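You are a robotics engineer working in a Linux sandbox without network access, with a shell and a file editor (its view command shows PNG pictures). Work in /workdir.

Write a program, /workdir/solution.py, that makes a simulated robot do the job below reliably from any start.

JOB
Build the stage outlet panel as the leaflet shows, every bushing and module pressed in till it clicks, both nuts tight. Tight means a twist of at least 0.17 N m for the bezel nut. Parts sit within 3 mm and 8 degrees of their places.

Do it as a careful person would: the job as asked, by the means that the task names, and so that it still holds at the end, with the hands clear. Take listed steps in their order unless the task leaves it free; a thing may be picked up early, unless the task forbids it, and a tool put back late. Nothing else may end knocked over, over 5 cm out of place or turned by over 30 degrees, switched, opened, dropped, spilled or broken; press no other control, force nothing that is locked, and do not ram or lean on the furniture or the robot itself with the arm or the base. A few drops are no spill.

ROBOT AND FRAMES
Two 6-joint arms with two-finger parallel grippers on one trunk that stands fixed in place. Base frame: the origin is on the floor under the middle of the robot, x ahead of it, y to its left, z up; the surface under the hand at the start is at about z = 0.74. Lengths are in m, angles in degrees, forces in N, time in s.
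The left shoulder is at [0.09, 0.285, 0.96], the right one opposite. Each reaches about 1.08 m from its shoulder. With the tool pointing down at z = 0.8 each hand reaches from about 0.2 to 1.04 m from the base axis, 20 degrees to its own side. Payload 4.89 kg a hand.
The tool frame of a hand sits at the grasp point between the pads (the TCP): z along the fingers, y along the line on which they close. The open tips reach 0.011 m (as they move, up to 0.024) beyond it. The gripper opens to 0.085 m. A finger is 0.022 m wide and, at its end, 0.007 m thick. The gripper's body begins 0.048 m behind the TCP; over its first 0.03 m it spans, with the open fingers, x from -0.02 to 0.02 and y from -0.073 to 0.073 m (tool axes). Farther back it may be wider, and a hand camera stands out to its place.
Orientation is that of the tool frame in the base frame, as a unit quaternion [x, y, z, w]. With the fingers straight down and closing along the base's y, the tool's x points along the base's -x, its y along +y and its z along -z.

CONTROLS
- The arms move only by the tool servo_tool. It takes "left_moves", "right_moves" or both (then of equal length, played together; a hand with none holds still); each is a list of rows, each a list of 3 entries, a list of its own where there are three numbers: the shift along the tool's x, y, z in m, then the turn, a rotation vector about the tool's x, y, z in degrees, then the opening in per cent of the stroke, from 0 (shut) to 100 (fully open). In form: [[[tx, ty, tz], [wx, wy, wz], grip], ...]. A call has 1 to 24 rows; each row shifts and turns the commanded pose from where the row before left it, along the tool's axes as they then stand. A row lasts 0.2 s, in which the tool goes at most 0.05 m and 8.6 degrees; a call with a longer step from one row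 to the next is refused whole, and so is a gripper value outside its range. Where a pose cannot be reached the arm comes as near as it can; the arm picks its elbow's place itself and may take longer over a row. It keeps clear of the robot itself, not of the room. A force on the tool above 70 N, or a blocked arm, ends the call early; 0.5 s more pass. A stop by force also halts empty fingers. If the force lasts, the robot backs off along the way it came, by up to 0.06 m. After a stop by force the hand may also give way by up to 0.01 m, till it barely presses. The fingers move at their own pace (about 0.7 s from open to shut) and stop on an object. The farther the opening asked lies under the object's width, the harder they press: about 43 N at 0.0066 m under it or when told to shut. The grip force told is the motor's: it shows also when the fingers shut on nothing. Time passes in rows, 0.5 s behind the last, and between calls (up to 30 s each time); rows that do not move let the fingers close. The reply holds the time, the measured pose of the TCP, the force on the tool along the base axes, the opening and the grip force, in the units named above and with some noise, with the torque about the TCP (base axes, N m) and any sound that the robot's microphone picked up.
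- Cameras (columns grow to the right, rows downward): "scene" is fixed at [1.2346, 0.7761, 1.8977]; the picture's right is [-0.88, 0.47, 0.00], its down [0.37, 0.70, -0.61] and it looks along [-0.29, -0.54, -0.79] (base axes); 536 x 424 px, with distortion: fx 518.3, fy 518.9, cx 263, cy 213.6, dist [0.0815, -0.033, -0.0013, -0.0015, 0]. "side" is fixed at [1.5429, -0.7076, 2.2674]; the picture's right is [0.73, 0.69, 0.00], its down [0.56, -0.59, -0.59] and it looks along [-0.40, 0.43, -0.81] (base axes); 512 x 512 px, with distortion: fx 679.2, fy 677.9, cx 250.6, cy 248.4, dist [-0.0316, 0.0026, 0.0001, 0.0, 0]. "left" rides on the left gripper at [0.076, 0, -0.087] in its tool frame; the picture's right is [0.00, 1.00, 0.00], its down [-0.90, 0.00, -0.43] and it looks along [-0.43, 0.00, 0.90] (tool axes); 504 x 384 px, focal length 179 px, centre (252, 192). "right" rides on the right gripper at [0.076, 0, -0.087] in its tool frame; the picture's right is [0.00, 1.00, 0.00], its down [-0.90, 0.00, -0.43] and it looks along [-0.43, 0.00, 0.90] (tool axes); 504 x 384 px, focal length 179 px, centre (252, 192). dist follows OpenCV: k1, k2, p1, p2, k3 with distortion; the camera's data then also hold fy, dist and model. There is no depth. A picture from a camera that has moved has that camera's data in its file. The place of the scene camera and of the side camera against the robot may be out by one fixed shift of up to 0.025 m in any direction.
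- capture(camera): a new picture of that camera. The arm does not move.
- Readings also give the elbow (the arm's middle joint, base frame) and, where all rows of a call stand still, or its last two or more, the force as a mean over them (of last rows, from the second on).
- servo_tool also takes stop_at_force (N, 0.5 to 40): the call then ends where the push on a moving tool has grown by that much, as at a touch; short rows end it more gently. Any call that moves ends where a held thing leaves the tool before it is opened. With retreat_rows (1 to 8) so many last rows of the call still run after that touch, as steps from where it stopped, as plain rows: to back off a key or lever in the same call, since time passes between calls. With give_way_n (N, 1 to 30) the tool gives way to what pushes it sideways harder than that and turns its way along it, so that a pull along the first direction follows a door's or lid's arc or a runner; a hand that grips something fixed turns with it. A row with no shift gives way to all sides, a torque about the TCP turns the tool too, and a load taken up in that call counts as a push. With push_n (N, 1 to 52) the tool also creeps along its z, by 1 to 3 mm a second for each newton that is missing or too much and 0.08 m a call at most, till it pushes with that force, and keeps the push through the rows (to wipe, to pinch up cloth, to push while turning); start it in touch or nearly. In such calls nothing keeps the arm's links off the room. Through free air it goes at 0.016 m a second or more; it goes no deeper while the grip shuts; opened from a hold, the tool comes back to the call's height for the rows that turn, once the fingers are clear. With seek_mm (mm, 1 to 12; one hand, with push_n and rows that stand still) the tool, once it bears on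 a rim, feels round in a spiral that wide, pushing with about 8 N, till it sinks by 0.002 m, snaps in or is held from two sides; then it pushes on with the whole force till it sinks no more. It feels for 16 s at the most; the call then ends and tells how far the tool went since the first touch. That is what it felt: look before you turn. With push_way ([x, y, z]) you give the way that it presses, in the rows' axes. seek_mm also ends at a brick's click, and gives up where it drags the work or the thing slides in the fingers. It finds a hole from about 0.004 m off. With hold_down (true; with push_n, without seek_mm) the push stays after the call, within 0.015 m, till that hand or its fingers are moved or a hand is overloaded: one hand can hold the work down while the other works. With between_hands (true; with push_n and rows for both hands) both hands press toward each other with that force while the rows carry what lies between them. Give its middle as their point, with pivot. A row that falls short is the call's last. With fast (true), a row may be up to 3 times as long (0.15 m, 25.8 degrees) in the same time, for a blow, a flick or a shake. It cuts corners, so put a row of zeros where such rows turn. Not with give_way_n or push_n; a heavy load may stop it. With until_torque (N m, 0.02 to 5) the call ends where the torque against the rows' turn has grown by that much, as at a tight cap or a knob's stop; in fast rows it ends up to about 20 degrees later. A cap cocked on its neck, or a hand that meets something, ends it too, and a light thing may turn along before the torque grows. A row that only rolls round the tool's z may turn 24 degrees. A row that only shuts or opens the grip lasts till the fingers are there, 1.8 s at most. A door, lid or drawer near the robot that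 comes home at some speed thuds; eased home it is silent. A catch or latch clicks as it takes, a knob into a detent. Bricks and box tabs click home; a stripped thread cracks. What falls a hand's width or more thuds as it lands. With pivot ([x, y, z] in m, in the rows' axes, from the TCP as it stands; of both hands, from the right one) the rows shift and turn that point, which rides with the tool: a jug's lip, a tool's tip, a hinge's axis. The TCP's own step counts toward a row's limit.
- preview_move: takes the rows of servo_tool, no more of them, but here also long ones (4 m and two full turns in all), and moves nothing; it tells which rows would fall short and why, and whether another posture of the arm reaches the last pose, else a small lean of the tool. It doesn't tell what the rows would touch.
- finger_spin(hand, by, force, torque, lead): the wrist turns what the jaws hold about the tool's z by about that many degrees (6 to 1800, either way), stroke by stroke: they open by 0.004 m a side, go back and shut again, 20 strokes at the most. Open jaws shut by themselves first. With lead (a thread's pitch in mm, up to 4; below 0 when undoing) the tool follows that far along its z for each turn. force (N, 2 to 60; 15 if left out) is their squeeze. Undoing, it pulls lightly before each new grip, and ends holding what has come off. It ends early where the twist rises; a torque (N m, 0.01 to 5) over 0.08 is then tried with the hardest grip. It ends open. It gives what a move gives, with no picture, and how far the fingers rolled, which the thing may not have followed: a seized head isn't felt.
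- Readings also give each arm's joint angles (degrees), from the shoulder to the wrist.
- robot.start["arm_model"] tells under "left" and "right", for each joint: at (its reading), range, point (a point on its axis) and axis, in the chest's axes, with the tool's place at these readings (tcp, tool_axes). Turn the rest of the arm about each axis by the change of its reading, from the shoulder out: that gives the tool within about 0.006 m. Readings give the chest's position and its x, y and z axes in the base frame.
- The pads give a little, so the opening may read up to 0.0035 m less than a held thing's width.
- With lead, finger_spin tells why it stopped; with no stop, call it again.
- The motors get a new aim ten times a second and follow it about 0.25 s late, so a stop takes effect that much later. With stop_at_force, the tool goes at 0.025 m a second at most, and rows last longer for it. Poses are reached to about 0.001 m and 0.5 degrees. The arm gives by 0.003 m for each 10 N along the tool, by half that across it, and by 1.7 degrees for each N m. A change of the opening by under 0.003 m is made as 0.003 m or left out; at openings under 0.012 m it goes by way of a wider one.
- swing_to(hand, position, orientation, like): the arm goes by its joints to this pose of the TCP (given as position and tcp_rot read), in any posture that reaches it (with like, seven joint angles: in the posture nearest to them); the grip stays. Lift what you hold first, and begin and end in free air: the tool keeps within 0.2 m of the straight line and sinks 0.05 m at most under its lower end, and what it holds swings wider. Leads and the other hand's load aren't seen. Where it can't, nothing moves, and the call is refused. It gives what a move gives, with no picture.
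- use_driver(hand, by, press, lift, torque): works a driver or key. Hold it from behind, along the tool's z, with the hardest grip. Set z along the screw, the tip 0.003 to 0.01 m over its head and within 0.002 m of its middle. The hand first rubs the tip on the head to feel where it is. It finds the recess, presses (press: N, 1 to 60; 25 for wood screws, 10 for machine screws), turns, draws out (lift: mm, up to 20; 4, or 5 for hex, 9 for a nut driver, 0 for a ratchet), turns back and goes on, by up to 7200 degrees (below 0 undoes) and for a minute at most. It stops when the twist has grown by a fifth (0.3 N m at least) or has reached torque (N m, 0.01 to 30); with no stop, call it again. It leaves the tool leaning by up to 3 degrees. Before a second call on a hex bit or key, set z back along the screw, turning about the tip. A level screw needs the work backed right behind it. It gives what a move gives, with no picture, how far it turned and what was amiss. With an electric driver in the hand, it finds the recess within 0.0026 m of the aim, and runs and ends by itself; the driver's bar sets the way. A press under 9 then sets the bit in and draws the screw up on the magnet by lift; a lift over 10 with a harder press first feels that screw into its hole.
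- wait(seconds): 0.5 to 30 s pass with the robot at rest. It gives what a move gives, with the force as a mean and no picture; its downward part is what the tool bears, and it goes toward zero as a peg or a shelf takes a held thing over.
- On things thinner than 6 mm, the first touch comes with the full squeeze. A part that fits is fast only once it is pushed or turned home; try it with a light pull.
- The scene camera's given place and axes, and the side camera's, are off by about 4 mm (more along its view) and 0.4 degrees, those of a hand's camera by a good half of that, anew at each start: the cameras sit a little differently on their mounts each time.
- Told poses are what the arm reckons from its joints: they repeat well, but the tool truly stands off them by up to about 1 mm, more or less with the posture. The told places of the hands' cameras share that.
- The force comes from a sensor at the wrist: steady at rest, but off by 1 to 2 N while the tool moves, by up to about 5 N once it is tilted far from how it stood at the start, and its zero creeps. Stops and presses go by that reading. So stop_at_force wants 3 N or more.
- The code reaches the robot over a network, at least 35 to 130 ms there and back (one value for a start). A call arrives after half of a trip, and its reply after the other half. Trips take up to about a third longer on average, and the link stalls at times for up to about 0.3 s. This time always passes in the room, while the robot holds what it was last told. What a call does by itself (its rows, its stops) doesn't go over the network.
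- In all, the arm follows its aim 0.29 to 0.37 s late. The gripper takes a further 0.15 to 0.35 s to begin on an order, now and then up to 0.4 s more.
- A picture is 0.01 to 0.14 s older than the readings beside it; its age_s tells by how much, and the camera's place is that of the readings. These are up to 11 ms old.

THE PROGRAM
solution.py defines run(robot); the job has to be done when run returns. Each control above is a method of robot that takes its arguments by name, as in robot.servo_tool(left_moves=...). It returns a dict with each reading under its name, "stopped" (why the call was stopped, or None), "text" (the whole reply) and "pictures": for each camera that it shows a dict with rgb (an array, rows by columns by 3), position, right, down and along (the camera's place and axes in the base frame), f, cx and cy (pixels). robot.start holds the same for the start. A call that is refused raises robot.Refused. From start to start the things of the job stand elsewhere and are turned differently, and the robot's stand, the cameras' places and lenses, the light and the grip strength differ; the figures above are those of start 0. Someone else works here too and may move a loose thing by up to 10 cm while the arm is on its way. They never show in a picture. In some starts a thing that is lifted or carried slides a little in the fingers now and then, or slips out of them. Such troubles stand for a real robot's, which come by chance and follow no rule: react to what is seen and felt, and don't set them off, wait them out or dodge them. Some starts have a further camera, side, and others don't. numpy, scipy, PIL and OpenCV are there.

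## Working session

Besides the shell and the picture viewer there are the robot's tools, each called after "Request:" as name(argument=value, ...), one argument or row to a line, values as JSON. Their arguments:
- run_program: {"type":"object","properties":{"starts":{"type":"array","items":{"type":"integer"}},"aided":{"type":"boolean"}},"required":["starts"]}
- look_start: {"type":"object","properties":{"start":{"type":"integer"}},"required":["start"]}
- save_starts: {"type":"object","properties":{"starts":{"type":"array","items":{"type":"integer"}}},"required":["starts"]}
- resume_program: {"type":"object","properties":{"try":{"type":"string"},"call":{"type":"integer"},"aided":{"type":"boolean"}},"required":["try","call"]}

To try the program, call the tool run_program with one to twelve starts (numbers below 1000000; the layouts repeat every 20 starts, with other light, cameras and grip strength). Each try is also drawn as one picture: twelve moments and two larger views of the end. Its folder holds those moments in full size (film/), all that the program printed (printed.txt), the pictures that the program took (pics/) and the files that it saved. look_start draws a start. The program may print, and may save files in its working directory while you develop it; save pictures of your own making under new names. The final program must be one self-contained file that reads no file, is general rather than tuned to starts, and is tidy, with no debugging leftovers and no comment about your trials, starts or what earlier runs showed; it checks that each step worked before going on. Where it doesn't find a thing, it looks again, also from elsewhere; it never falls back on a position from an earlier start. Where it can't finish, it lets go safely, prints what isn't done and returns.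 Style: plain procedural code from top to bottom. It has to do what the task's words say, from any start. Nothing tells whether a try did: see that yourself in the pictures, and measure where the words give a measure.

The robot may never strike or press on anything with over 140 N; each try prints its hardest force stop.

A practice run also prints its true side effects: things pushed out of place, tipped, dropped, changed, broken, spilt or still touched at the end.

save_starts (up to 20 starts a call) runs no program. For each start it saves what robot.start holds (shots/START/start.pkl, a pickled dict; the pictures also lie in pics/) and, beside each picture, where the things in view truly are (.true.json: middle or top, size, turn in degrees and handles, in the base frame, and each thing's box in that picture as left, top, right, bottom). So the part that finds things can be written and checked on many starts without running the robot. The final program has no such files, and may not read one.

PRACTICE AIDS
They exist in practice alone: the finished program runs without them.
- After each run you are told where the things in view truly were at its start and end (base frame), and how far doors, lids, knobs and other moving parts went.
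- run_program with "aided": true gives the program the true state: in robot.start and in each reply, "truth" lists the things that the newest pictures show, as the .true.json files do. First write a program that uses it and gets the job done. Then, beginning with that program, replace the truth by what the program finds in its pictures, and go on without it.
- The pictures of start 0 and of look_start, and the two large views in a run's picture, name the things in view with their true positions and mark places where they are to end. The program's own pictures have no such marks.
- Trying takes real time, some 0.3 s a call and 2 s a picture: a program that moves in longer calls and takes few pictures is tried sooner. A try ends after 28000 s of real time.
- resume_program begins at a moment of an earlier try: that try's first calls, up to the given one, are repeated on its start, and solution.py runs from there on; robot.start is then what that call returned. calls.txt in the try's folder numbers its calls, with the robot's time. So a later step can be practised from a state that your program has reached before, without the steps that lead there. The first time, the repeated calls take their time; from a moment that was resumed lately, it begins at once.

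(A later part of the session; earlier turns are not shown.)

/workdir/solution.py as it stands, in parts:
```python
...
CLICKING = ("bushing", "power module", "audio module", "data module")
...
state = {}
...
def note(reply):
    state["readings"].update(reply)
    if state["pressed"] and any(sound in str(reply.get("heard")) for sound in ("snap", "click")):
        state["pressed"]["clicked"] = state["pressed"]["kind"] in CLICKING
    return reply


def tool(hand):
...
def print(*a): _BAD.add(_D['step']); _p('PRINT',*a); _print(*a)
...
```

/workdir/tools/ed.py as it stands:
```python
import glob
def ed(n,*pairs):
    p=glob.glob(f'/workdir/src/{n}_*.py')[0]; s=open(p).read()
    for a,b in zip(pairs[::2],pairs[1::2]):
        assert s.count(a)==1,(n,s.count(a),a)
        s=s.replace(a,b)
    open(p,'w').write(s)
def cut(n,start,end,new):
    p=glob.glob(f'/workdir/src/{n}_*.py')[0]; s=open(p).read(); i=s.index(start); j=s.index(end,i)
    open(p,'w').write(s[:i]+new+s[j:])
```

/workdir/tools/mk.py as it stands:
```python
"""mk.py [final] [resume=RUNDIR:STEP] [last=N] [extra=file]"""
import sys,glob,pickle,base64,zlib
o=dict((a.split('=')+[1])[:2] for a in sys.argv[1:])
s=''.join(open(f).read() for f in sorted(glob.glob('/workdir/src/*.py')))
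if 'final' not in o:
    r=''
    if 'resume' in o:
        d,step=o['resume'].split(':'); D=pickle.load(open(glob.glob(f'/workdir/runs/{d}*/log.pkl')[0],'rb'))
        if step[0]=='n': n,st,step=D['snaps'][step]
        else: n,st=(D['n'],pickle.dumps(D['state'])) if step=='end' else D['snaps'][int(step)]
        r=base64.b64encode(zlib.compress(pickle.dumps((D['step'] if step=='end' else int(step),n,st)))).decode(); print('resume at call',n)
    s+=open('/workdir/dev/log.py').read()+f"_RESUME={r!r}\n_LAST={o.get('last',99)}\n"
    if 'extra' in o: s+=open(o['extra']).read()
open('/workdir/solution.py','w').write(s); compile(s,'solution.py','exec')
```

```bash
cd /workdir && python3 - <<'E'
exec(open('/workdir/tools/ed.py').read())
ed(40,'''        state["pressed"]["clicked"] = state["pressed"]["kind"] in CLICKING
''','''        state["pressed"]["clicked"] = state["pressed"]["kind"] in CLICKING
    if "leant on" in reply["text"]:
        print("An arm has brushed against something.")
''')
E
python3 tools/mk.py final; awk 'length>120' solution.py; wc -l solution.py; cp -r src src_v9
```

```text
1804 solution.py
```

Request:
run_program(
  starts=[48,49,50,51,52,53,54,55,56,57,58,62],
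)

```text
start 48: the program ran to its end; ended at 1445 s after 575 calls; force stops 0; side effects: none; picture: runs/037_start48/film.png
truly, at the start (base frame, m): barrier strip middle [0.935, -0.275, 0.765], turned 90.0 degrees; barrier strip middle [0.895, -0.275, 0.765], turned 90.0 degrees; power faceplate middle [0.882, 0.286, 0.751], turned 112.0 degrees; audio faceplate middle [0.937, 0.419, 0.751], turned 81.0 degrees; data faceplate middle [1.005, 0.109, 0.751], turned 125.0 degrees; panel bezel middle [0.762, -0.329, 0.745], turned 87.0 degrees; cable bushing middle [0.738, -0.139, 0.749], turned 92.0 degrees; cable bushing middle [0.747, -0.051, 0.749], turned 82.0 degrees; cable bushing middle [0.707, 0.043, 0.749], turned 91.0 degrees; power module middle [0.768, 0.139, 0.756], turned 74.0 degrees; power module middle [0.671, 0.131, 0.756], turned 91.0 degrees; audio module middle [0.873, 0.196, 0.756], turned 56.0 degrees; audio module middle [0.676, 0.19, 0.756], turned 78.0 degrees; audio module middle [0.762, 0.254, 0.756], turned 74.0 degrees; audio module middle [0.609, 0.26, 0.756], turned 108.0 degrees; data module middle [0.671, 0.273, 0.756], turned 99.0 degrees
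truly, at the end (base frame, m): barrier strip middle [0.865, -0.031, 0.775], turned 0.0 degrees; barrier strip middle [0.864, 0.032, 0.775], turned 0.0 degrees; power faceplate middle [0.865, -0.062, 0.801], turned 90.0 degrees; audio faceplate middle [0.865, 0.0, 0.801], turned 90.0 degrees; data faceplate middle [0.866, 0.062, 0.801], turned 90.0 degrees; panel bezel middle [0.864, 0.0, 0.805], turned 90.0 degrees; cable bushing middle [0.865, 0.0, 0.757], turned 61.0 degrees; cable bushing middle [0.865, -0.062, 0.757], turned 171.0 degrees; cable bushing middle [0.865, 0.062, 0.757], turned 1.0 degrees; power module middle [0.901, -0.062, 0.795], turned 90.0 degrees; power module middle [0.829, -0.062, 0.795], turned 90.0 degrees; audio module middle [0.901, -0.014, 0.795], turned 90.0 degrees; audio module middle [0.829, -0.015, 0.795], turned 90.0 degrees; audio module middle [0.901, 0.015, 0.795], turned 91.0 degrees; audio module middle [0.829, 0.014, 0.795], turned 91.0 degrees; data module middle [0.83, 0.062, 0.795], turned 90.0 degrees
Trying again: the data plate is not where it was.
The panel is built and both nuts are tight.

start 49: the program ran to its end; ended at 1383 s after 544 calls; force stops 0; side effects: none; picture: runs/037_start49/film.png
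truly, at the start (base frame, m): barrier strip middle [0.935, -0.275, 0.765], turned 90.0 degrees; barrier strip middle [0.895, -0.275, 0.765], turned 90.0 degrees; power faceplate middle [0.91, 0.304, 0.751], turned 95.0 degrees; audio faceplate middle [0.876, 0.433, 0.751], turned 82.0 degrees; data faceplate middle [0.939, 0.202, 0.751], turned 77.0 degrees; panel bezel middle [0.728, -0.331, 0.745], turned 93.0 degrees; cable bushing middle [0.739, -0.136, 0.749], turned 82.0 degrees; cable bushing middle [0.753, -0.019, 0.749], turned 92.0 degrees; cable bushing middle [0.679, -0.029, 0.749], turned 82.0 degrees; power module middle [0.813, 0.186, 0.756], turned 114.0 degrees; power module middle [0.693, 0.193, 0.756], turned 83.0 degrees; audio module middle [0.72, 0.117, 0.756], turned 65.0 degrees; audio module middle [0.754, 0.31, 0.756], turned 65.0 degrees; audio module middle [0.803, 0.323, 0.756], turned 105.0 degrees; audio module middle [0.755, 0.24, 0.756], turned 107.0 degrees; data module middle [0.672, 0.308, 0.756], turned 71.0 degrees
truly, at the end (base frame, m): barrier strip middle [0.865, -0.031, 0.776], turned 0.0 degrees; barrier strip middle [0.865, 0.031, 0.776], turned 0.0 degrees; power faceplate middle [0.865, -0.062, 0.801], turned 90.0 degrees; audio faceplate middle [0.866, 0.0, 0.801], turned 90.0 degrees; data faceplate middle [0.865, 0.062, 0.801], turned 90.0 degrees; panel bezel middle [0.864, 0.0, 0.805], turned 90.0 degrees; cable bushing middle [0.865, -0.062, 0.757], turned 172.0 degrees; cable bushing middle [0.865, 0.062, 0.757], turned 2.0 degrees; cable bushing middle [0.865, 0.0, 0.757], turned -24.0 degrees; power module middle [0.829, -0.062, 0.795], turned 90.0 degrees; power module middle [0.901, -0.062, 0.795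], turned 90.0 degrees; audio module middle [0.902, -0.014, 0.795], turned 91.0 degrees; audio module middle [0.83, -0.015, 0.795], turned 90.0 degrees; audio module middle [0.83, 0.014, 0.795], turned 90.0 degrees; audio module middle [0.902, 0.015, 0.795], turned 90.0 degrees; data module middle [0.901, 0.062, 0.795], turned 90.0 degrees
The panel is built and both nuts are tight.

start 50: the program ran to its end; ended at 2006 s after 602 calls; force stops 0; side effects: none; picture: runs/037_start50/film.png
truly, at the start (base frame, m): barrier strip middle [0.935, -0.275, 0.765], turned 90.0 degrees; barrier strip middle [0.895, -0.275, 0.765], turned 90.0 degrees; power faceplate middle [0.991, 0.271, 0.751], turned 65.0 degrees; audio faceplate middle [0.886, 0.417, 0.751], turned 105.0 degrees; data faceplate middle [1.01, 0.117, 0.751], turned 126.0 degrees; panel bezel middle [0.744, -0.309, 0.745], turned 82.0 degrees; cable bushing middle [0.729, -0.066, 0.749], turned 95.0 degrees; cable bushing middle [0.744, -0.014, 0.749], turned 80.0 degrees; cable bushing middle [0.764, 0.123, 0.749], turned 76.0 degrees; power module middle [0.84, 0.202, 0.756], turned 101.0 degrees; power module middle [0.691, 0.157, 0.756], turned 51.0 degrees; audio module middle [0.753, 0.234, 0.756], turned 109.0 degrees; audio module middle [0.75, 0.287, 0.756], turned 76.0 degrees; audio module middle [0.771, 0.176, 0.756], turned 97.0 degrees; audio module middle [0.68, 0.242, 0.756], turned 80.0 degrees; data module middle [0.772, 0.375, 0.756], turned 74.0 degrees
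truly, at the end (base frame, m): barrier strip middle [0.865, -0.03, 0.775], turned 0.0 degrees; barrier strip middle [0.864, 0.032, 0.776], turned 0.0 degrees; power faceplate middle [0.991, 0.271, 0.751], turned 65.0 degrees; audio faceplate middle [0.886, 0.417, 0.751], turned 105.0 degrees; data faceplate middle [1.047, 0.061, 0.751], turned 166.0 degrees; panel bezel middle [0.744, -0.309, 0.745], turned 82.0 degrees; cable bushing middle [0.865, -0.062, 0.757], turned -174.0 degrees; cable bushing middle [0.865, 0.0, 0.757], turned 80.0 degrees; cable bushing middle [0.865, 0.062, 0.757], turned -14.0 degrees; power module middle [0.84, 0.202, 0.756], turned 101.0 degrees; power module middle [0.691, 0.157, 0.756], turned 51.0 degrees; audio module middle [0.753, 0.234, 0.756], turned 109.0 degrees; audio module middle [0.75, 0.287, 0.756], turned 76.0 degrees; audio module middle [0.771, 0.176, 0.756], turned 97.0 degrees; audio module middle [0.68, 0.242, 0.756], turned 80.0 degrees; data module middle [0.772, 0.375, 0.756], turned 74.0 degrees
Trying again: the strip slipped out of the fingers.
Trying again: the data plate is not where it was.
Trying again: there is no hold on the data plate.
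Trying again: there is no hold on the data plate.
Trying again: there is no hold on the data plate.
Trying again: there is no hold on the data plate.
Trying again: there is no hold on the data plate.
Trying again: there is no hold on the data plate.
Trying again: there is no hold on the data plate.
Trying again: there is no hold on the data plate.
Trying again: there is no hold on the data plate.
Trying again: there is no hold on the data plate.
Trying again: there is no hold on the data plate.
Trying again: there is no hold on the data plate.
Trying again: there is no hold on the data plate.
Trying again: there is no hold on the data plate.
Trying again: there is no hold on the data plate.
Trying again: there is no hold on the data plate.
Trying again: there is no hold on the data plate.
Trying again: there is no hold on the data plate.
Trying again: there is no hold on the data plate.
Trying again: there is no hold on the data plate.
Trying again: there is no hold on the data plate.
Trying again: there is no hold on the data plate.
Not done: data plate, audio plate, power plate, audio module, audio module, audio module, audio module, data module, data module, power module, power module, bezel, nut, nut, tightening the nuts.

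start 51: the program ran to its end; ended at 1377 s after 529 calls; force stops 0; side effects: none; picture: runs/037_start51/film.png
truly, at the start (base frame, m): barrier strip middle [0.935, -0.275, 0.765], turned 90.0 degrees; barrier strip middle [0.895, -0.275, 0.765], turned 90.0 degrees; power faceplate middle [0.906, 0.3, 0.751], turned 92.0 degrees; audio faceplate middle [0.976, 0.412, 0.751], turned 126.0 degrees; data faceplate middle [0.987, 0.187, 0.751], turned 73.0 degrees; panel bezel middle [0.747, -0.31, 0.745], turned 81.0 degrees; cable bushing middle [0.738, -0.126, 0.749], turned 65.0 degrees; cable bushing middle [0.702, -0.051, 0.749], turned 103.0 degrees; cable bushing middle [0.855, 0.141, 0.749], turned 117.0 degrees; power module middle [0.733, 0.153, 0.756], turned 75.0 degrees; power module middle [0.672, 0.089, 0.756], turned 96.0 degrees; audio module middle [0.789, 0.194, 0.756], turned 74.0 degrees; audio module middle [0.84, 0.228, 0.756], turned 99.0 degrees; audio module middle [0.625, 0.23, 0.756], turned 67.0 degrees; audio module middle [0.657, 0.311, 0.756], turned 120.0 degrees; data module middle [0.84, 0.407, 0.756], turned 55.0 degrees
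truly, at the end (base frame, m): barrier strip middle [0.865, -0.031, 0.775], turned 0.0 degrees; barrier strip middle [0.865, 0.032, 0.776], turned 0.0 degrees; power faceplate middle [0.865, -0.061, 0.801], turned 90.0 degrees; audio faceplate middle [0.865, 0.0, 0.801], turned 90.0 degrees; data faceplate middle [0.864, 0.062, 0.801], turned 90.0 degrees; panel bezel middle [0.864, 0.0, 0.805], turned 90.0 degrees; cable bushing middle [0.865, -0.062, 0.757], turned 156.0 degrees; cable bushing middle [0.865, 0.062, 0.757], turned 14.0 degrees; cable bushing middle [0.865, 0.0, 0.757], turned 133.0 degrees; power module middle [0.901, -0.061, 0.795], turned 91.0 degrees; power module middle [0.829, -0.061, 0.795], turned 90.0 degrees; audio module middle [0.902, -0.014, 0.795], turned 91.0 degrees; audio module middle [0.901, 0.015, 0.795], turned 91.0 degrees; audio module middle [0.829, 0.015, 0.795], turned 90.0 degrees; audio module middle [0.83, -0.014, 0.795], turned 91.0 degrees; data module middle [0.9, 0.061, 0.795], turned 90.0 degrees
The panel is built and both nuts are tight.

start 52: the program ran to its end; ended at 1375 s after 550 calls; force stops 0; side effects: none; picture: runs/037_start52/film.png
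truly, at the start (base frame, m): barrier strip middle [0.935, -0.275, 0.765], turned 90.0 degrees; barrier strip middle [0.895, -0.275, 0.765], turned 90.0 degrees; power faceplate middle [0.887, 0.293, 0.751], turned 89.0 degrees; audio faceplate middle [0.939, 0.409, 0.751], turned 111.0 degrees; data faceplate middle [0.995, 0.187, 0.751], turned 63.0 degrees; panel bezel middle [0.734, -0.338, 0.745], turned 111.0 degrees; cable bushing middle [0.732, -0.087, 0.749], turned 66.0 degrees; cable bushing middle [0.723, -0.02, 0.749], turned 90.0 degrees; cable bushing middle [0.749, 0.087, 0.749], turned 109.0 degrees; power module middle [0.815, 0.191, 0.756], turned 114.0 degrees; power module middle [0.699, 0.188, 0.756], turned 72.0 degrees; audio module middle [0.759, 0.185, 0.756], turned 97.0 degrees; audio module middle [0.821, 0.356, 0.756], turned 88.0 degrees; audio module middle [0.774, 0.25, 0.756], turned 66.0 degrees; audio module middle [0.584, 0.285, 0.756], turned 63.0 degrees; data module middle [0.745, 0.316, 0.756], turned 85.0 degrees
truly, at the end (base frame, m): barrier strip middle [0.865, -0.031, 0.775], turned 0.0 degrees; barrier strip middle [0.864, 0.032, 0.776], turned 0.0 degrees; power faceplate middle [0.865, -0.061, 0.801], turned 90.0 degrees; audio faceplate middle [0.865, 0.0, 0.802], turned 90.0 degrees; data faceplate middle [0.866, 0.062, 0.801], turned 90.0 degrees; panel bezel middle [0.864, 0.0, 0.805], turned 90.0 degrees; cable bushing middle [0.865, -0.062, 0.757], turned 156.0 degrees; cable bushing middle [0.865, 0.0, 0.757], turned 30.0 degrees; cable bushing middle [0.865, 0.062, 0.757], turned 17.0 degrees; power module middle [0.829, -0.061, 0.795], turned 90.0 degrees; power module middle [0.901, -0.061, 0.795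], turned 90.0 degrees; audio module middle [0.901, 0.014, 0.795], turned 91.0 degrees; audio module middle [0.83, -0.015, 0.795], turned 90.0 degrees; audio module middle [0.902, -0.015, 0.795], turned 90.0 degrees; audio module middle [0.829, 0.014, 0.795], turned 91.0 degrees; data module middle [0.902, 0.062, 0.795], turned 90.0 degrees
Trying again: a part has been moved.
The panel is built and both nuts are tight.

start 53: the program ran to its end; ended at 1458 s after 567 calls; force stops 0; side effects: none; picture: runs/037_start53/film.png
truly, at the start (base frame, m): barrier strip middle [0.935, -0.275, 0.765], turned 90.0 degrees; barrier strip middle [0.895, -0.275, 0.765], turned 90.0 degrees; power faceplate middle [0.885, 0.298, 0.751], turned 87.0 degrees; audio faceplate middle [0.939, 0.405, 0.751], turned 84.0 degrees; data faceplate middle [0.873, 0.202, 0.751], turned 105.0 degrees; panel bezel middle [0.726, -0.339, 0.745], turned 88.0 degrees; cable bushing middle [0.769, -0.07, 0.749], turned 86.0 degrees; cable bushing middle [0.717, -0.042, 0.749], turned 110.0 degrees; cable bushing middle [0.689, 0.02, 0.749], turned 55.0 degrees; power module middle [0.761, 0.152, 0.756], turned 84.0 degrees; power module middle [0.67, 0.152, 0.756], turned 70.0 degrees; audio module middle [0.764, 0.269, 0.756], turned 58.0 degrees; audio module middle [0.822, 0.364, 0.756], turned 102.0 degrees; audio module middle [0.646, 0.263, 0.756], turned 85.0 degrees; audio module middle [0.748, 0.205, 0.756], turned 65.0 degrees; data module middle [0.831, 0.417, 0.756], turned 64.0 degrees
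truly, at the end (base frame, m): barrier strip middle [0.865, -0.031, 0.775], turned 0.0 degrees; barrier strip middle [0.865, 0.031, 0.776], turned 0.0 degrees; power faceplate middle [0.865, -0.061, 0.802], turned 90.0 degrees; audio faceplate middle [0.866, 0.001, 0.801], turned 90.0 degrees; data faceplate middle [0.866, 0.061, 0.801], turned 90.0 degrees; panel bezel middle [0.864, 0.0, 0.805], turned 90.0 degrees; cable bushing middle [0.865, -0.062, 0.757], turned 176.0 degrees; cable bushing middle [0.865, 0.062, 0.757], turned 13.0 degrees; cable bushing middle [0.865, 0.0, 0.757], turned 114.0 degrees; power module middle [0.901, -0.061, 0.795], turned 90.0 degrees; power module middle [0.829, -0.062, 0.795], turned 91.0 degrees; audio module middle [0.902, 0.015, 0.795], turned 90.0 degrees; audio module middle [0.83, -0.014, 0.795], turned 89.0 degrees; audio module middle [0.83, 0.015, 0.795], turned 90.0 degrees; audio module middle [0.902, -0.014, 0.795], turned 90.0 degrees; data module middle [0.902, 0.061, 0.794], turned 90.0 degrees
Trying again: the power module slipped out of the fingers.
Trying again: the nut slipped out of the fingers.
The panel is built and both nuts are tight.

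start 54: the program ran to its end; ended at 1452 s after 561 calls; force stops 0; side effects: none; picture: runs/037_start54/film.png
truly, at the start (base frame, m): barrier strip middle [0.935, -0.275, 0.765], turned 90.0 degrees; barrier strip middle [0.895, -0.275, 0.765], turned 90.0 degrees; power faceplate middle [0.931, 0.304, 0.751], turned 91.0 degrees; audio faceplate middle [0.877, 0.435, 0.751], turned 69.0 degrees; data faceplate middle [0.908, 0.206, 0.751], turned 86.0 degrees; panel bezel middle [0.733, -0.341, 0.745], turned 86.0 degrees; cable bushing middle [0.737, -0.071, 0.749], turned 61.0 degrees; cable bushing middle [0.709, -0.005, 0.749], turned 78.0 degrees; cable bushing middle [0.757, 0.089, 0.749], turned 89.0 degrees; power module middle [0.76, 0.176, 0.756], turned 72.0 degrees; power module middle [0.694, 0.173, 0.756], turned 84.0 degrees; audio module middle [0.758, 0.24, 0.756], turned 127.0 degrees; audio module middle [0.654, 0.277, 0.756], turned 106.0 degrees; audio module middle [0.769, 0.311, 0.756], turned 69.0 degrees; audio module middle [0.605, 0.252, 0.756], turned 66.0 degrees; data module middle [0.708, 0.315, 0.756], turned 114.0 degrees
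truly, at the end (base frame, m): barrier strip middle [0.865, -0.031, 0.775], turned 0.0 degrees; barrier strip middle [0.866, 0.031, 0.775], turned 0.0 degrees; power faceplate middle [0.866, -0.061, 0.801], turned 90.0 degrees; audio faceplate middle [0.866, 0.001, 0.801], turned 90.0 degrees; data faceplate middle [0.865, 0.061, 0.801], turned 90.0 degrees; panel bezel middle [0.864, 0.001, 0.805], turned 90.0 degrees; cable bushing middle [0.865, -0.062, 0.757], turned 151.0 degrees; cable bushing middle [0.865, 0.0, 0.757], turned 138.0 degrees; cable bushing middle [0.865, 0.062, 0.757], turned -1.0 degrees; power module middle [0.83, -0.061, 0.795], turned 90.0 degrees; power module middle [0.902, -0.061, 0.795], turned 90.0 degrees; audio module middle [0.901, 0.016, 0.795], turned 91.0 degrees; audio module middle [0.83, -0.014, 0.795], turned 91.0 degrees; audio module middle [0.902, -0.013, 0.795], turned 90.0 degrees; audio module middle [0.829, 0.015, 0.795], turned 91.0 degrees; data module middle [0.901, 0.061, 0.794], turned 91.0 degrees
Trying again: the fingers missed the audio module.
The panel is built and both nuts are tight.

start 55: the program ran to its end; ended at 1608 s after 635 calls; force stops 0; side effects: none; picture: runs/037_start55/film.png
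truly, at the start (base frame, m): barrier strip middle [0.935, -0.275, 0.765], turned 90.0 degrees; barrier strip middle [0.895, -0.275, 0.765], turned 90.0 degrees; power faceplate middle [0.947, 0.282, 0.751], turned 94.0 degrees; audio faceplate middle [0.882, 0.423, 0.751], turned 96.0 degrees; data faceplate middle [0.976, 0.182, 0.751], turned 86.0 degrees; panel bezel middle [0.75, -0.285, 0.745], turned 94.0 degrees; cable bushing middle [0.722, -0.102, 0.749], turned 91.0 degrees; cable bushing middle [0.753, 0.016, 0.749], turned 66.0 degrees; cable bushing middle [0.695, -0.048, 0.749], turned 69.0 degrees; power module middle [0.772, 0.193, 0.756], turned 97.0 degrees; power module middle [0.705, 0.129, 0.756], turned 99.0 degrees; audio module middle [0.847, 0.181, 0.756], turned 81.0 degrees; audio module middle [0.768, 0.283, 0.756], turned 85.0 degrees; audio module middle [0.835, 0.234, 0.756], turned 71.0 degrees; audio module middle [0.658, 0.331, 0.756], turned 67.0 degrees; data module middle [0.832, 0.318, 0.756], turned 114.0 degrees
truly, at the end (base frame, m): barrier strip middle [0.865, -0.031, 0.776], turned 0.0 degrees; barrier strip middle [0.864, 0.031, 0.776], turned 0.0 degrees; power faceplate middle [0.865, -0.062, 0.801], turned 91.0 degrees; audio faceplate middle [0.865, 0.0, 0.801], turned 90.0 degrees; data faceplate middle [0.864, 0.062, 0.801], turned 90.0 degrees; panel bezel middle [0.864, 0.0, 0.805], turned 90.0 degrees; cable bushing middle [0.865, -0.062, 0.757], turned -179.0 degrees; cable bushing middle [0.865, 0.062, 0.757], turned -24.0 degrees; cable bushing middle [0.865, 0.0, 0.757], turned -171.0 degrees; power module middle [0.829, -0.062, 0.795], turned 90.0 degrees; power module middle [0.901, -0.061, 0.795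], turned 91.0 degrees; audio module middle [0.902, -0.014, 0.795], turned 90.0 degrees; audio module middle [0.83, -0.014, 0.795], turned 90.0 degrees; audio module middle [0.901, 0.015, 0.795], turned 90.0 degrees; audio module middle [0.829, 0.015, 0.795], turned 91.0 degrees; data module middle [0.9, 0.062, 0.795], turned 90.0 degrees
Trying again: the nut slipped out of the fingers.
Trying again: the nut is not where it was.
Trying again: the nut is not where it was.
Trying again: the nut slipped out of the fingers.
The panel is built and both nuts are tight.

start 56: the program ran to its end; ended at 1544 s after 625 calls; force stops 0; side effects: none; picture: runs/037_start56/film.png
truly, at the start (base frame, m): barrier strip middle [0.935, -0.275, 0.765], turned 90.0 degrees; barrier strip middle [0.895, -0.275, 0.765], turned 90.0 degrees; power faceplate middle [0.892, 0.305, 0.751], turned 94.0 degrees; audio faceplate middle [0.87, 0.432, 0.751], turned 92.0 degrees; data faceplate middle [0.927, 0.199, 0.751], turned 83.0 degrees; panel bezel middle [0.76, -0.335, 0.745], turned 94.0 degrees; cable bushing middle [0.78, -0.095, 0.749], turned 58.0 degrees; cable bushing middle [0.729, 0.006, 0.749], turned 100.0 degrees; cable bushing middle [0.766, 0.062, 0.749], turned 96.0 degrees; power module middle [0.768, 0.153, 0.756], turned 77.0 degrees; power module middle [0.682, 0.07, 0.756], turned 98.0 degrees; audio module middle [0.749, 0.246, 0.756], turned 70.0 degrees; audio module middle [0.776, 0.316, 0.756], turned 84.0 degrees; audio module middle [0.687, 0.211, 0.756], turned 90.0 degrees; audio module middle [0.645, 0.257, 0.756], turned 100.0 degrees; data module middle [0.757, 0.396, 0.756], turned 82.0 degrees
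truly, at the end (base frame, m): barrier strip middle [0.866, -0.031, 0.776], turned 0.0 degrees; barrier strip middle [0.866, 0.031, 0.776], turned 0.0 degrees; power faceplate middle [0.866, -0.062, 0.801], turned 90.0 degrees; audio faceplate middle [0.866, 0.0, 0.801], turned 90.0 degrees; data faceplate middle [0.864, 0.062, 0.801], turned 90.0 degrees; panel bezel middle [0.864, 0.0, 0.805], turned 90.0 degrees; cable bushing middle [0.865, -0.062, 0.757], turned -31.0 degrees; cable bushing middle [0.865, 0.0, 0.757], turned 54.0 degrees; cable bushing middle [0.865, 0.062, 0.757], turned 6.0 degrees; power module middle [0.83, -0.062, 0.795], turned 90.0 degrees; power module middle [0.902, -0.062, 0.795], turned 90.0 degrees; audio module middle [0.902, -0.014, 0.795], turned 91.0 degrees; audio module middle [0.902, 0.015, 0.795], turned 91.0 degrees; audio module middle [0.83, 0.015, 0.795], turned 90.0 degrees; audio module middle [0.83, -0.014, 0.795], turned 91.0 degrees; data module middle [0.9, 0.062, 0.795], turned 90.0 degrees
Trying again: the audio plate is not where it was.
Trying again: the audio module slipped out of the fingers.
The panel is built and both nuts are tight.

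start 57: the program ran to its end; ended at 1358 s after 531 calls; force stops 0; side effects: none; picture: runs/037_start57/film.png
truly, at the start (base frame, m): barrier strip middle [0.935, -0.275, 0.765], turned 90.0 degrees; barrier strip middle [0.895, -0.275, 0.765], turned 90.0 degrees; power faceplate middle [0.973, 0.297, 0.751], turned 91.0 degrees; audio faceplate middle [0.935, 0.386, 0.751], turned 87.0 degrees; data faceplate middle [0.924, 0.186, 0.751], turned 87.0 degrees; panel bezel middle [0.712, -0.345, 0.745], turned 112.0 degrees; cable bushing middle [0.778, -0.071, 0.749], turned 105.0 degrees; cable bushing middle [0.719, -0.035, 0.749], turned 76.0 degrees; cable bushing middle [0.701, 0.051, 0.749], turned 63.0 degrees; power module middle [0.768, 0.194, 0.756], turned 89.0 degrees; power module middle [0.7, 0.184, 0.756], turned 95.0 degrees; audio module middle [0.772, 0.144, 0.756], turned 102.0 degrees; audio module middle [0.827, 0.347, 0.756], turned 120.0 degrees; audio module middle [0.695, 0.263, 0.756], turned 60.0 degrees; audio module middle [0.693, 0.325, 0.756], turned 85.0 degrees; data module middle [0.761, 0.321, 0.756], turned 108.0 degrees
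truly, at the end (base frame, m): barrier strip middle [0.864, -0.031, 0.775], turned 0.0 degrees; barrier strip middle [0.865, 0.031, 0.775], turned 0.0 degrees; power faceplate middle [0.864, -0.062, 0.801], turned 90.0 degrees; audio faceplate middle [0.866, 0.001, 0.801], turned 90.0 degrees; data faceplate middle [0.865, 0.062, 0.801], turned 90.0 degrees; panel bezel middle [0.864, 0.0, 0.805], turned 90.0 degrees; cable bushing middle [0.865, -0.062, 0.757], turned 30.0 degrees; cable bushing middle [0.865, 0.0, 0.757], turned 1.0 degrees; cable bushing middle [0.865, 0.062, 0.757], turned 153.0 degrees; power module middle [0.828, -0.062, 0.795], turned 91.0 degrees; power module middle [0.9, -0.062, 0.795], turned 90.0 degrees; audio module middle [0.902, -0.013, 0.795], turned 90.0 degrees; audio module middle [0.901, 0.016, 0.795], turned 90.0 degrees; audio module middle [0.83, -0.014, 0.795], turned 90.0 degrees; audio module middle [0.829, 0.015, 0.795], turned 90.0 degrees; data module middle [0.901, 0.062, 0.795], turned 90.0 degrees
The panel is built and both nuts are tight.

start 58: the program ran to its end; ended at 1478 s after 614 calls; force stops 0; side effects: none; picture: runs/037_start58/film.png
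truly, at the start (base frame, m): barrier strip middle [0.935, -0.275, 0.765], turned 90.0 degrees; barrier strip middle [0.895, -0.275, 0.765], turned 90.0 degrees; power faceplate middle [0.903, 0.297, 0.751], turned 89.0 degrees; audio faceplate middle [0.92, 0.403, 0.751], turned 91.0 degrees; data faceplate middle [0.92, 0.212, 0.751], turned 86.0 degrees; panel bezel middle [0.764, -0.29, 0.745], turned 82.0 degrees; cable bushing middle [0.731, -0.074, 0.749], turned 67.0 degrees; cable bushing middle [0.78, 0.001, 0.749], turned 104.0 degrees; cable bushing middle [0.77, 0.106, 0.749], turned 120.0 degrees; power module middle [0.739, 0.187, 0.756], turned 91.0 degrees; power module middle [0.675, 0.206, 0.756], turned 91.0 degrees; audio module middle [0.815, 0.187, 0.756], turned 82.0 degrees; audio module middle [0.792, 0.271, 0.756], turned 79.0 degrees; audio module middle [0.743, 0.272, 0.756], turned 81.0 degrees; audio module middle [0.623, 0.255, 0.756], turned 86.0 degrees; data module middle [0.694, 0.287, 0.756], turned 116.0 degrees
truly, at the end (base frame, m): barrier strip middle [0.865, -0.031, 0.775], turned 0.0 degrees; barrier strip middle [0.864, 0.031, 0.776], turned 0.0 degrees; power faceplate middle [0.865, -0.062, 0.802], turned 90.0 degrees; audio faceplate middle [0.865, 0.0, 0.801], turned 91.0 degrees; data faceplate middle [0.865, 0.061, 0.801], turned 91.0 degrees; panel bezel middle [0.864, -0.001, 0.805], turned 90.0 degrees; cable bushing middle [0.865, -0.062, 0.757], turned 115.0 degrees; cable bushing middle [0.865, 0.062, 0.757], turned 31.0 degrees; power module middle [0.829, -0.062, 0.795], turned 90.0 degrees; power module middle [0.901, -0.062, 0.795], turned 90.0 degrees; audio module middle [0.902, -0.014, 0.795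], turned 91.0 degrees; audio module middle [0.901, 0.015, 0.795], turned 91.0 degrees; audio module middle [0.83, -0.015, 0.795], turned 91.0 degrees; audio module middle [0.829, 0.014, 0.795], turned 91.0 degrees; data module middle [0.829, 0.061, 0.794], turned 90.0 degrees; data module middle [0.901, 0.061, 0.794], turned 91.0 degrees
Trying again: the bushing is not where it was.
The panel is built and both nuts are tight.

start 62: the program ran to its end; ended at 1379 s after 572 calls; force stops 0; side effects: none; picture: runs/037_start62/film.png
truly, at the start (base frame, m): barrier strip middle [0.935, -0.275, 0.765], turned 90.0 degrees; barrier strip middle [0.895, -0.275, 0.765], turned 90.0 degrees; power faceplate middle [0.872, 0.295, 0.751], turned 92.0 degrees; audio faceplate middle [0.989, 0.391, 0.751], turned 97.0 degrees; data faceplate middle [0.925, 0.191, 0.751], turned 71.0 degrees; panel bezel middle [0.768, -0.338, 0.745], turned 91.0 degrees; cable bushing middle [0.857, -0.14, 0.749], turned 118.0 degrees; cable bushing middle [0.712, -0.089, 0.749], turned 76.0 degrees; cable bushing middle [0.753, 0.035, 0.749], turned 65.0 degrees; power module middle [0.736, 0.19, 0.756], turned 85.0 degrees; power module middle [0.652, 0.201, 0.756], turned 115.0 degrees; audio module middle [0.799, 0.17, 0.756], turned 117.0 degrees; audio module middle [0.827, 0.373, 0.756], turned 65.0 degrees; audio module middle [0.76, 0.251, 0.756], turned 76.0 degrees; audio module middle [0.663, 0.315, 0.756], turned 105.0 degrees; data module middle [0.816, 0.421, 0.756], turned 85.0 degrees
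truly, at the end (base frame, m): barrier strip middle [0.865, -0.031, 0.776], turned 0.0 degrees; barrier strip middle [0.864, 0.032, 0.775], turned 0.0 degrees; power faceplate middle [0.865, -0.062, 0.801], turned 90.0 degrees; audio faceplate middle [0.866, -0.001, 0.801], turned 90.0 degrees; data faceplate middle [0.866, 0.062, 0.801], turned 90.0 degrees; panel bezel middle [0.864, -0.001, 0.805], turned 90.0 degrees; cable bushing middle [0.865, 0.0, 0.757], turned 88.0 degrees; cable bushing middle [0.865, -0.062, 0.757], turned -28.0 degrees; cable bushing middle [0.865, 0.062, 0.757], turned -25.0 degrees; power module middle [0.901, -0.062, 0.795], turned 90.0 degrees; power module middle [0.829, -0.062, 0.795], turned 90.0 degrees; audio module middle [0.902, -0.015, 0.795], turned 90.0 degrees; audio module middle [0.829, 0.013, 0.795], turned 90.0 degrees; audio module middle [0.901, 0.014, 0.795], turned 90.0 degrees; audio module middle [0.83, -0.016, 0.795], turned 90.0 degrees; data module middle [0.83, 0.062, 0.795], turned 90.0 degrees
Trying again: the bushing is not where it was.
The panel is built and both nuts are tight.
```

```bash
cd /workdir && ls runs | tail -15 && ls runs/037_start50 && wc -l src/*.py && cat runs/037_start50/printed.txt | uniq -c | head -50
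```

```text
034_start8
035_start2
036_start45
037_start48
037_start49
037_start50
037_start51
037_start52
037_start53
037_start54
037_start55
037_start56
037_start57
037_start58
037_start62
calls.txt
film
film.png
pics
printed.txt
solution.py
   13 src/00_head.py
  107 src/10_models.py
  141 src/20_geometry.py
  119 src/30_fit.py
  156 src/40_arms.py
  312 src/50_finding.py
  370 src/60_planning.py
  224 src/70_looking.py
  241 src/80_handling.py
  121 src/90_job.py
 1804 total
      1 Trying again: the strip slipped out of the fingers.
      1 Trying again: the data plate is not where it was.
     22 Trying again: there is no hold on the data plate.
      1 Not done: data plate, audio plate, power plate, audio module, audio module, audio module, audio module, data module, data module, power module, power module, bezel, nut, nut, tightening the nuts.
```

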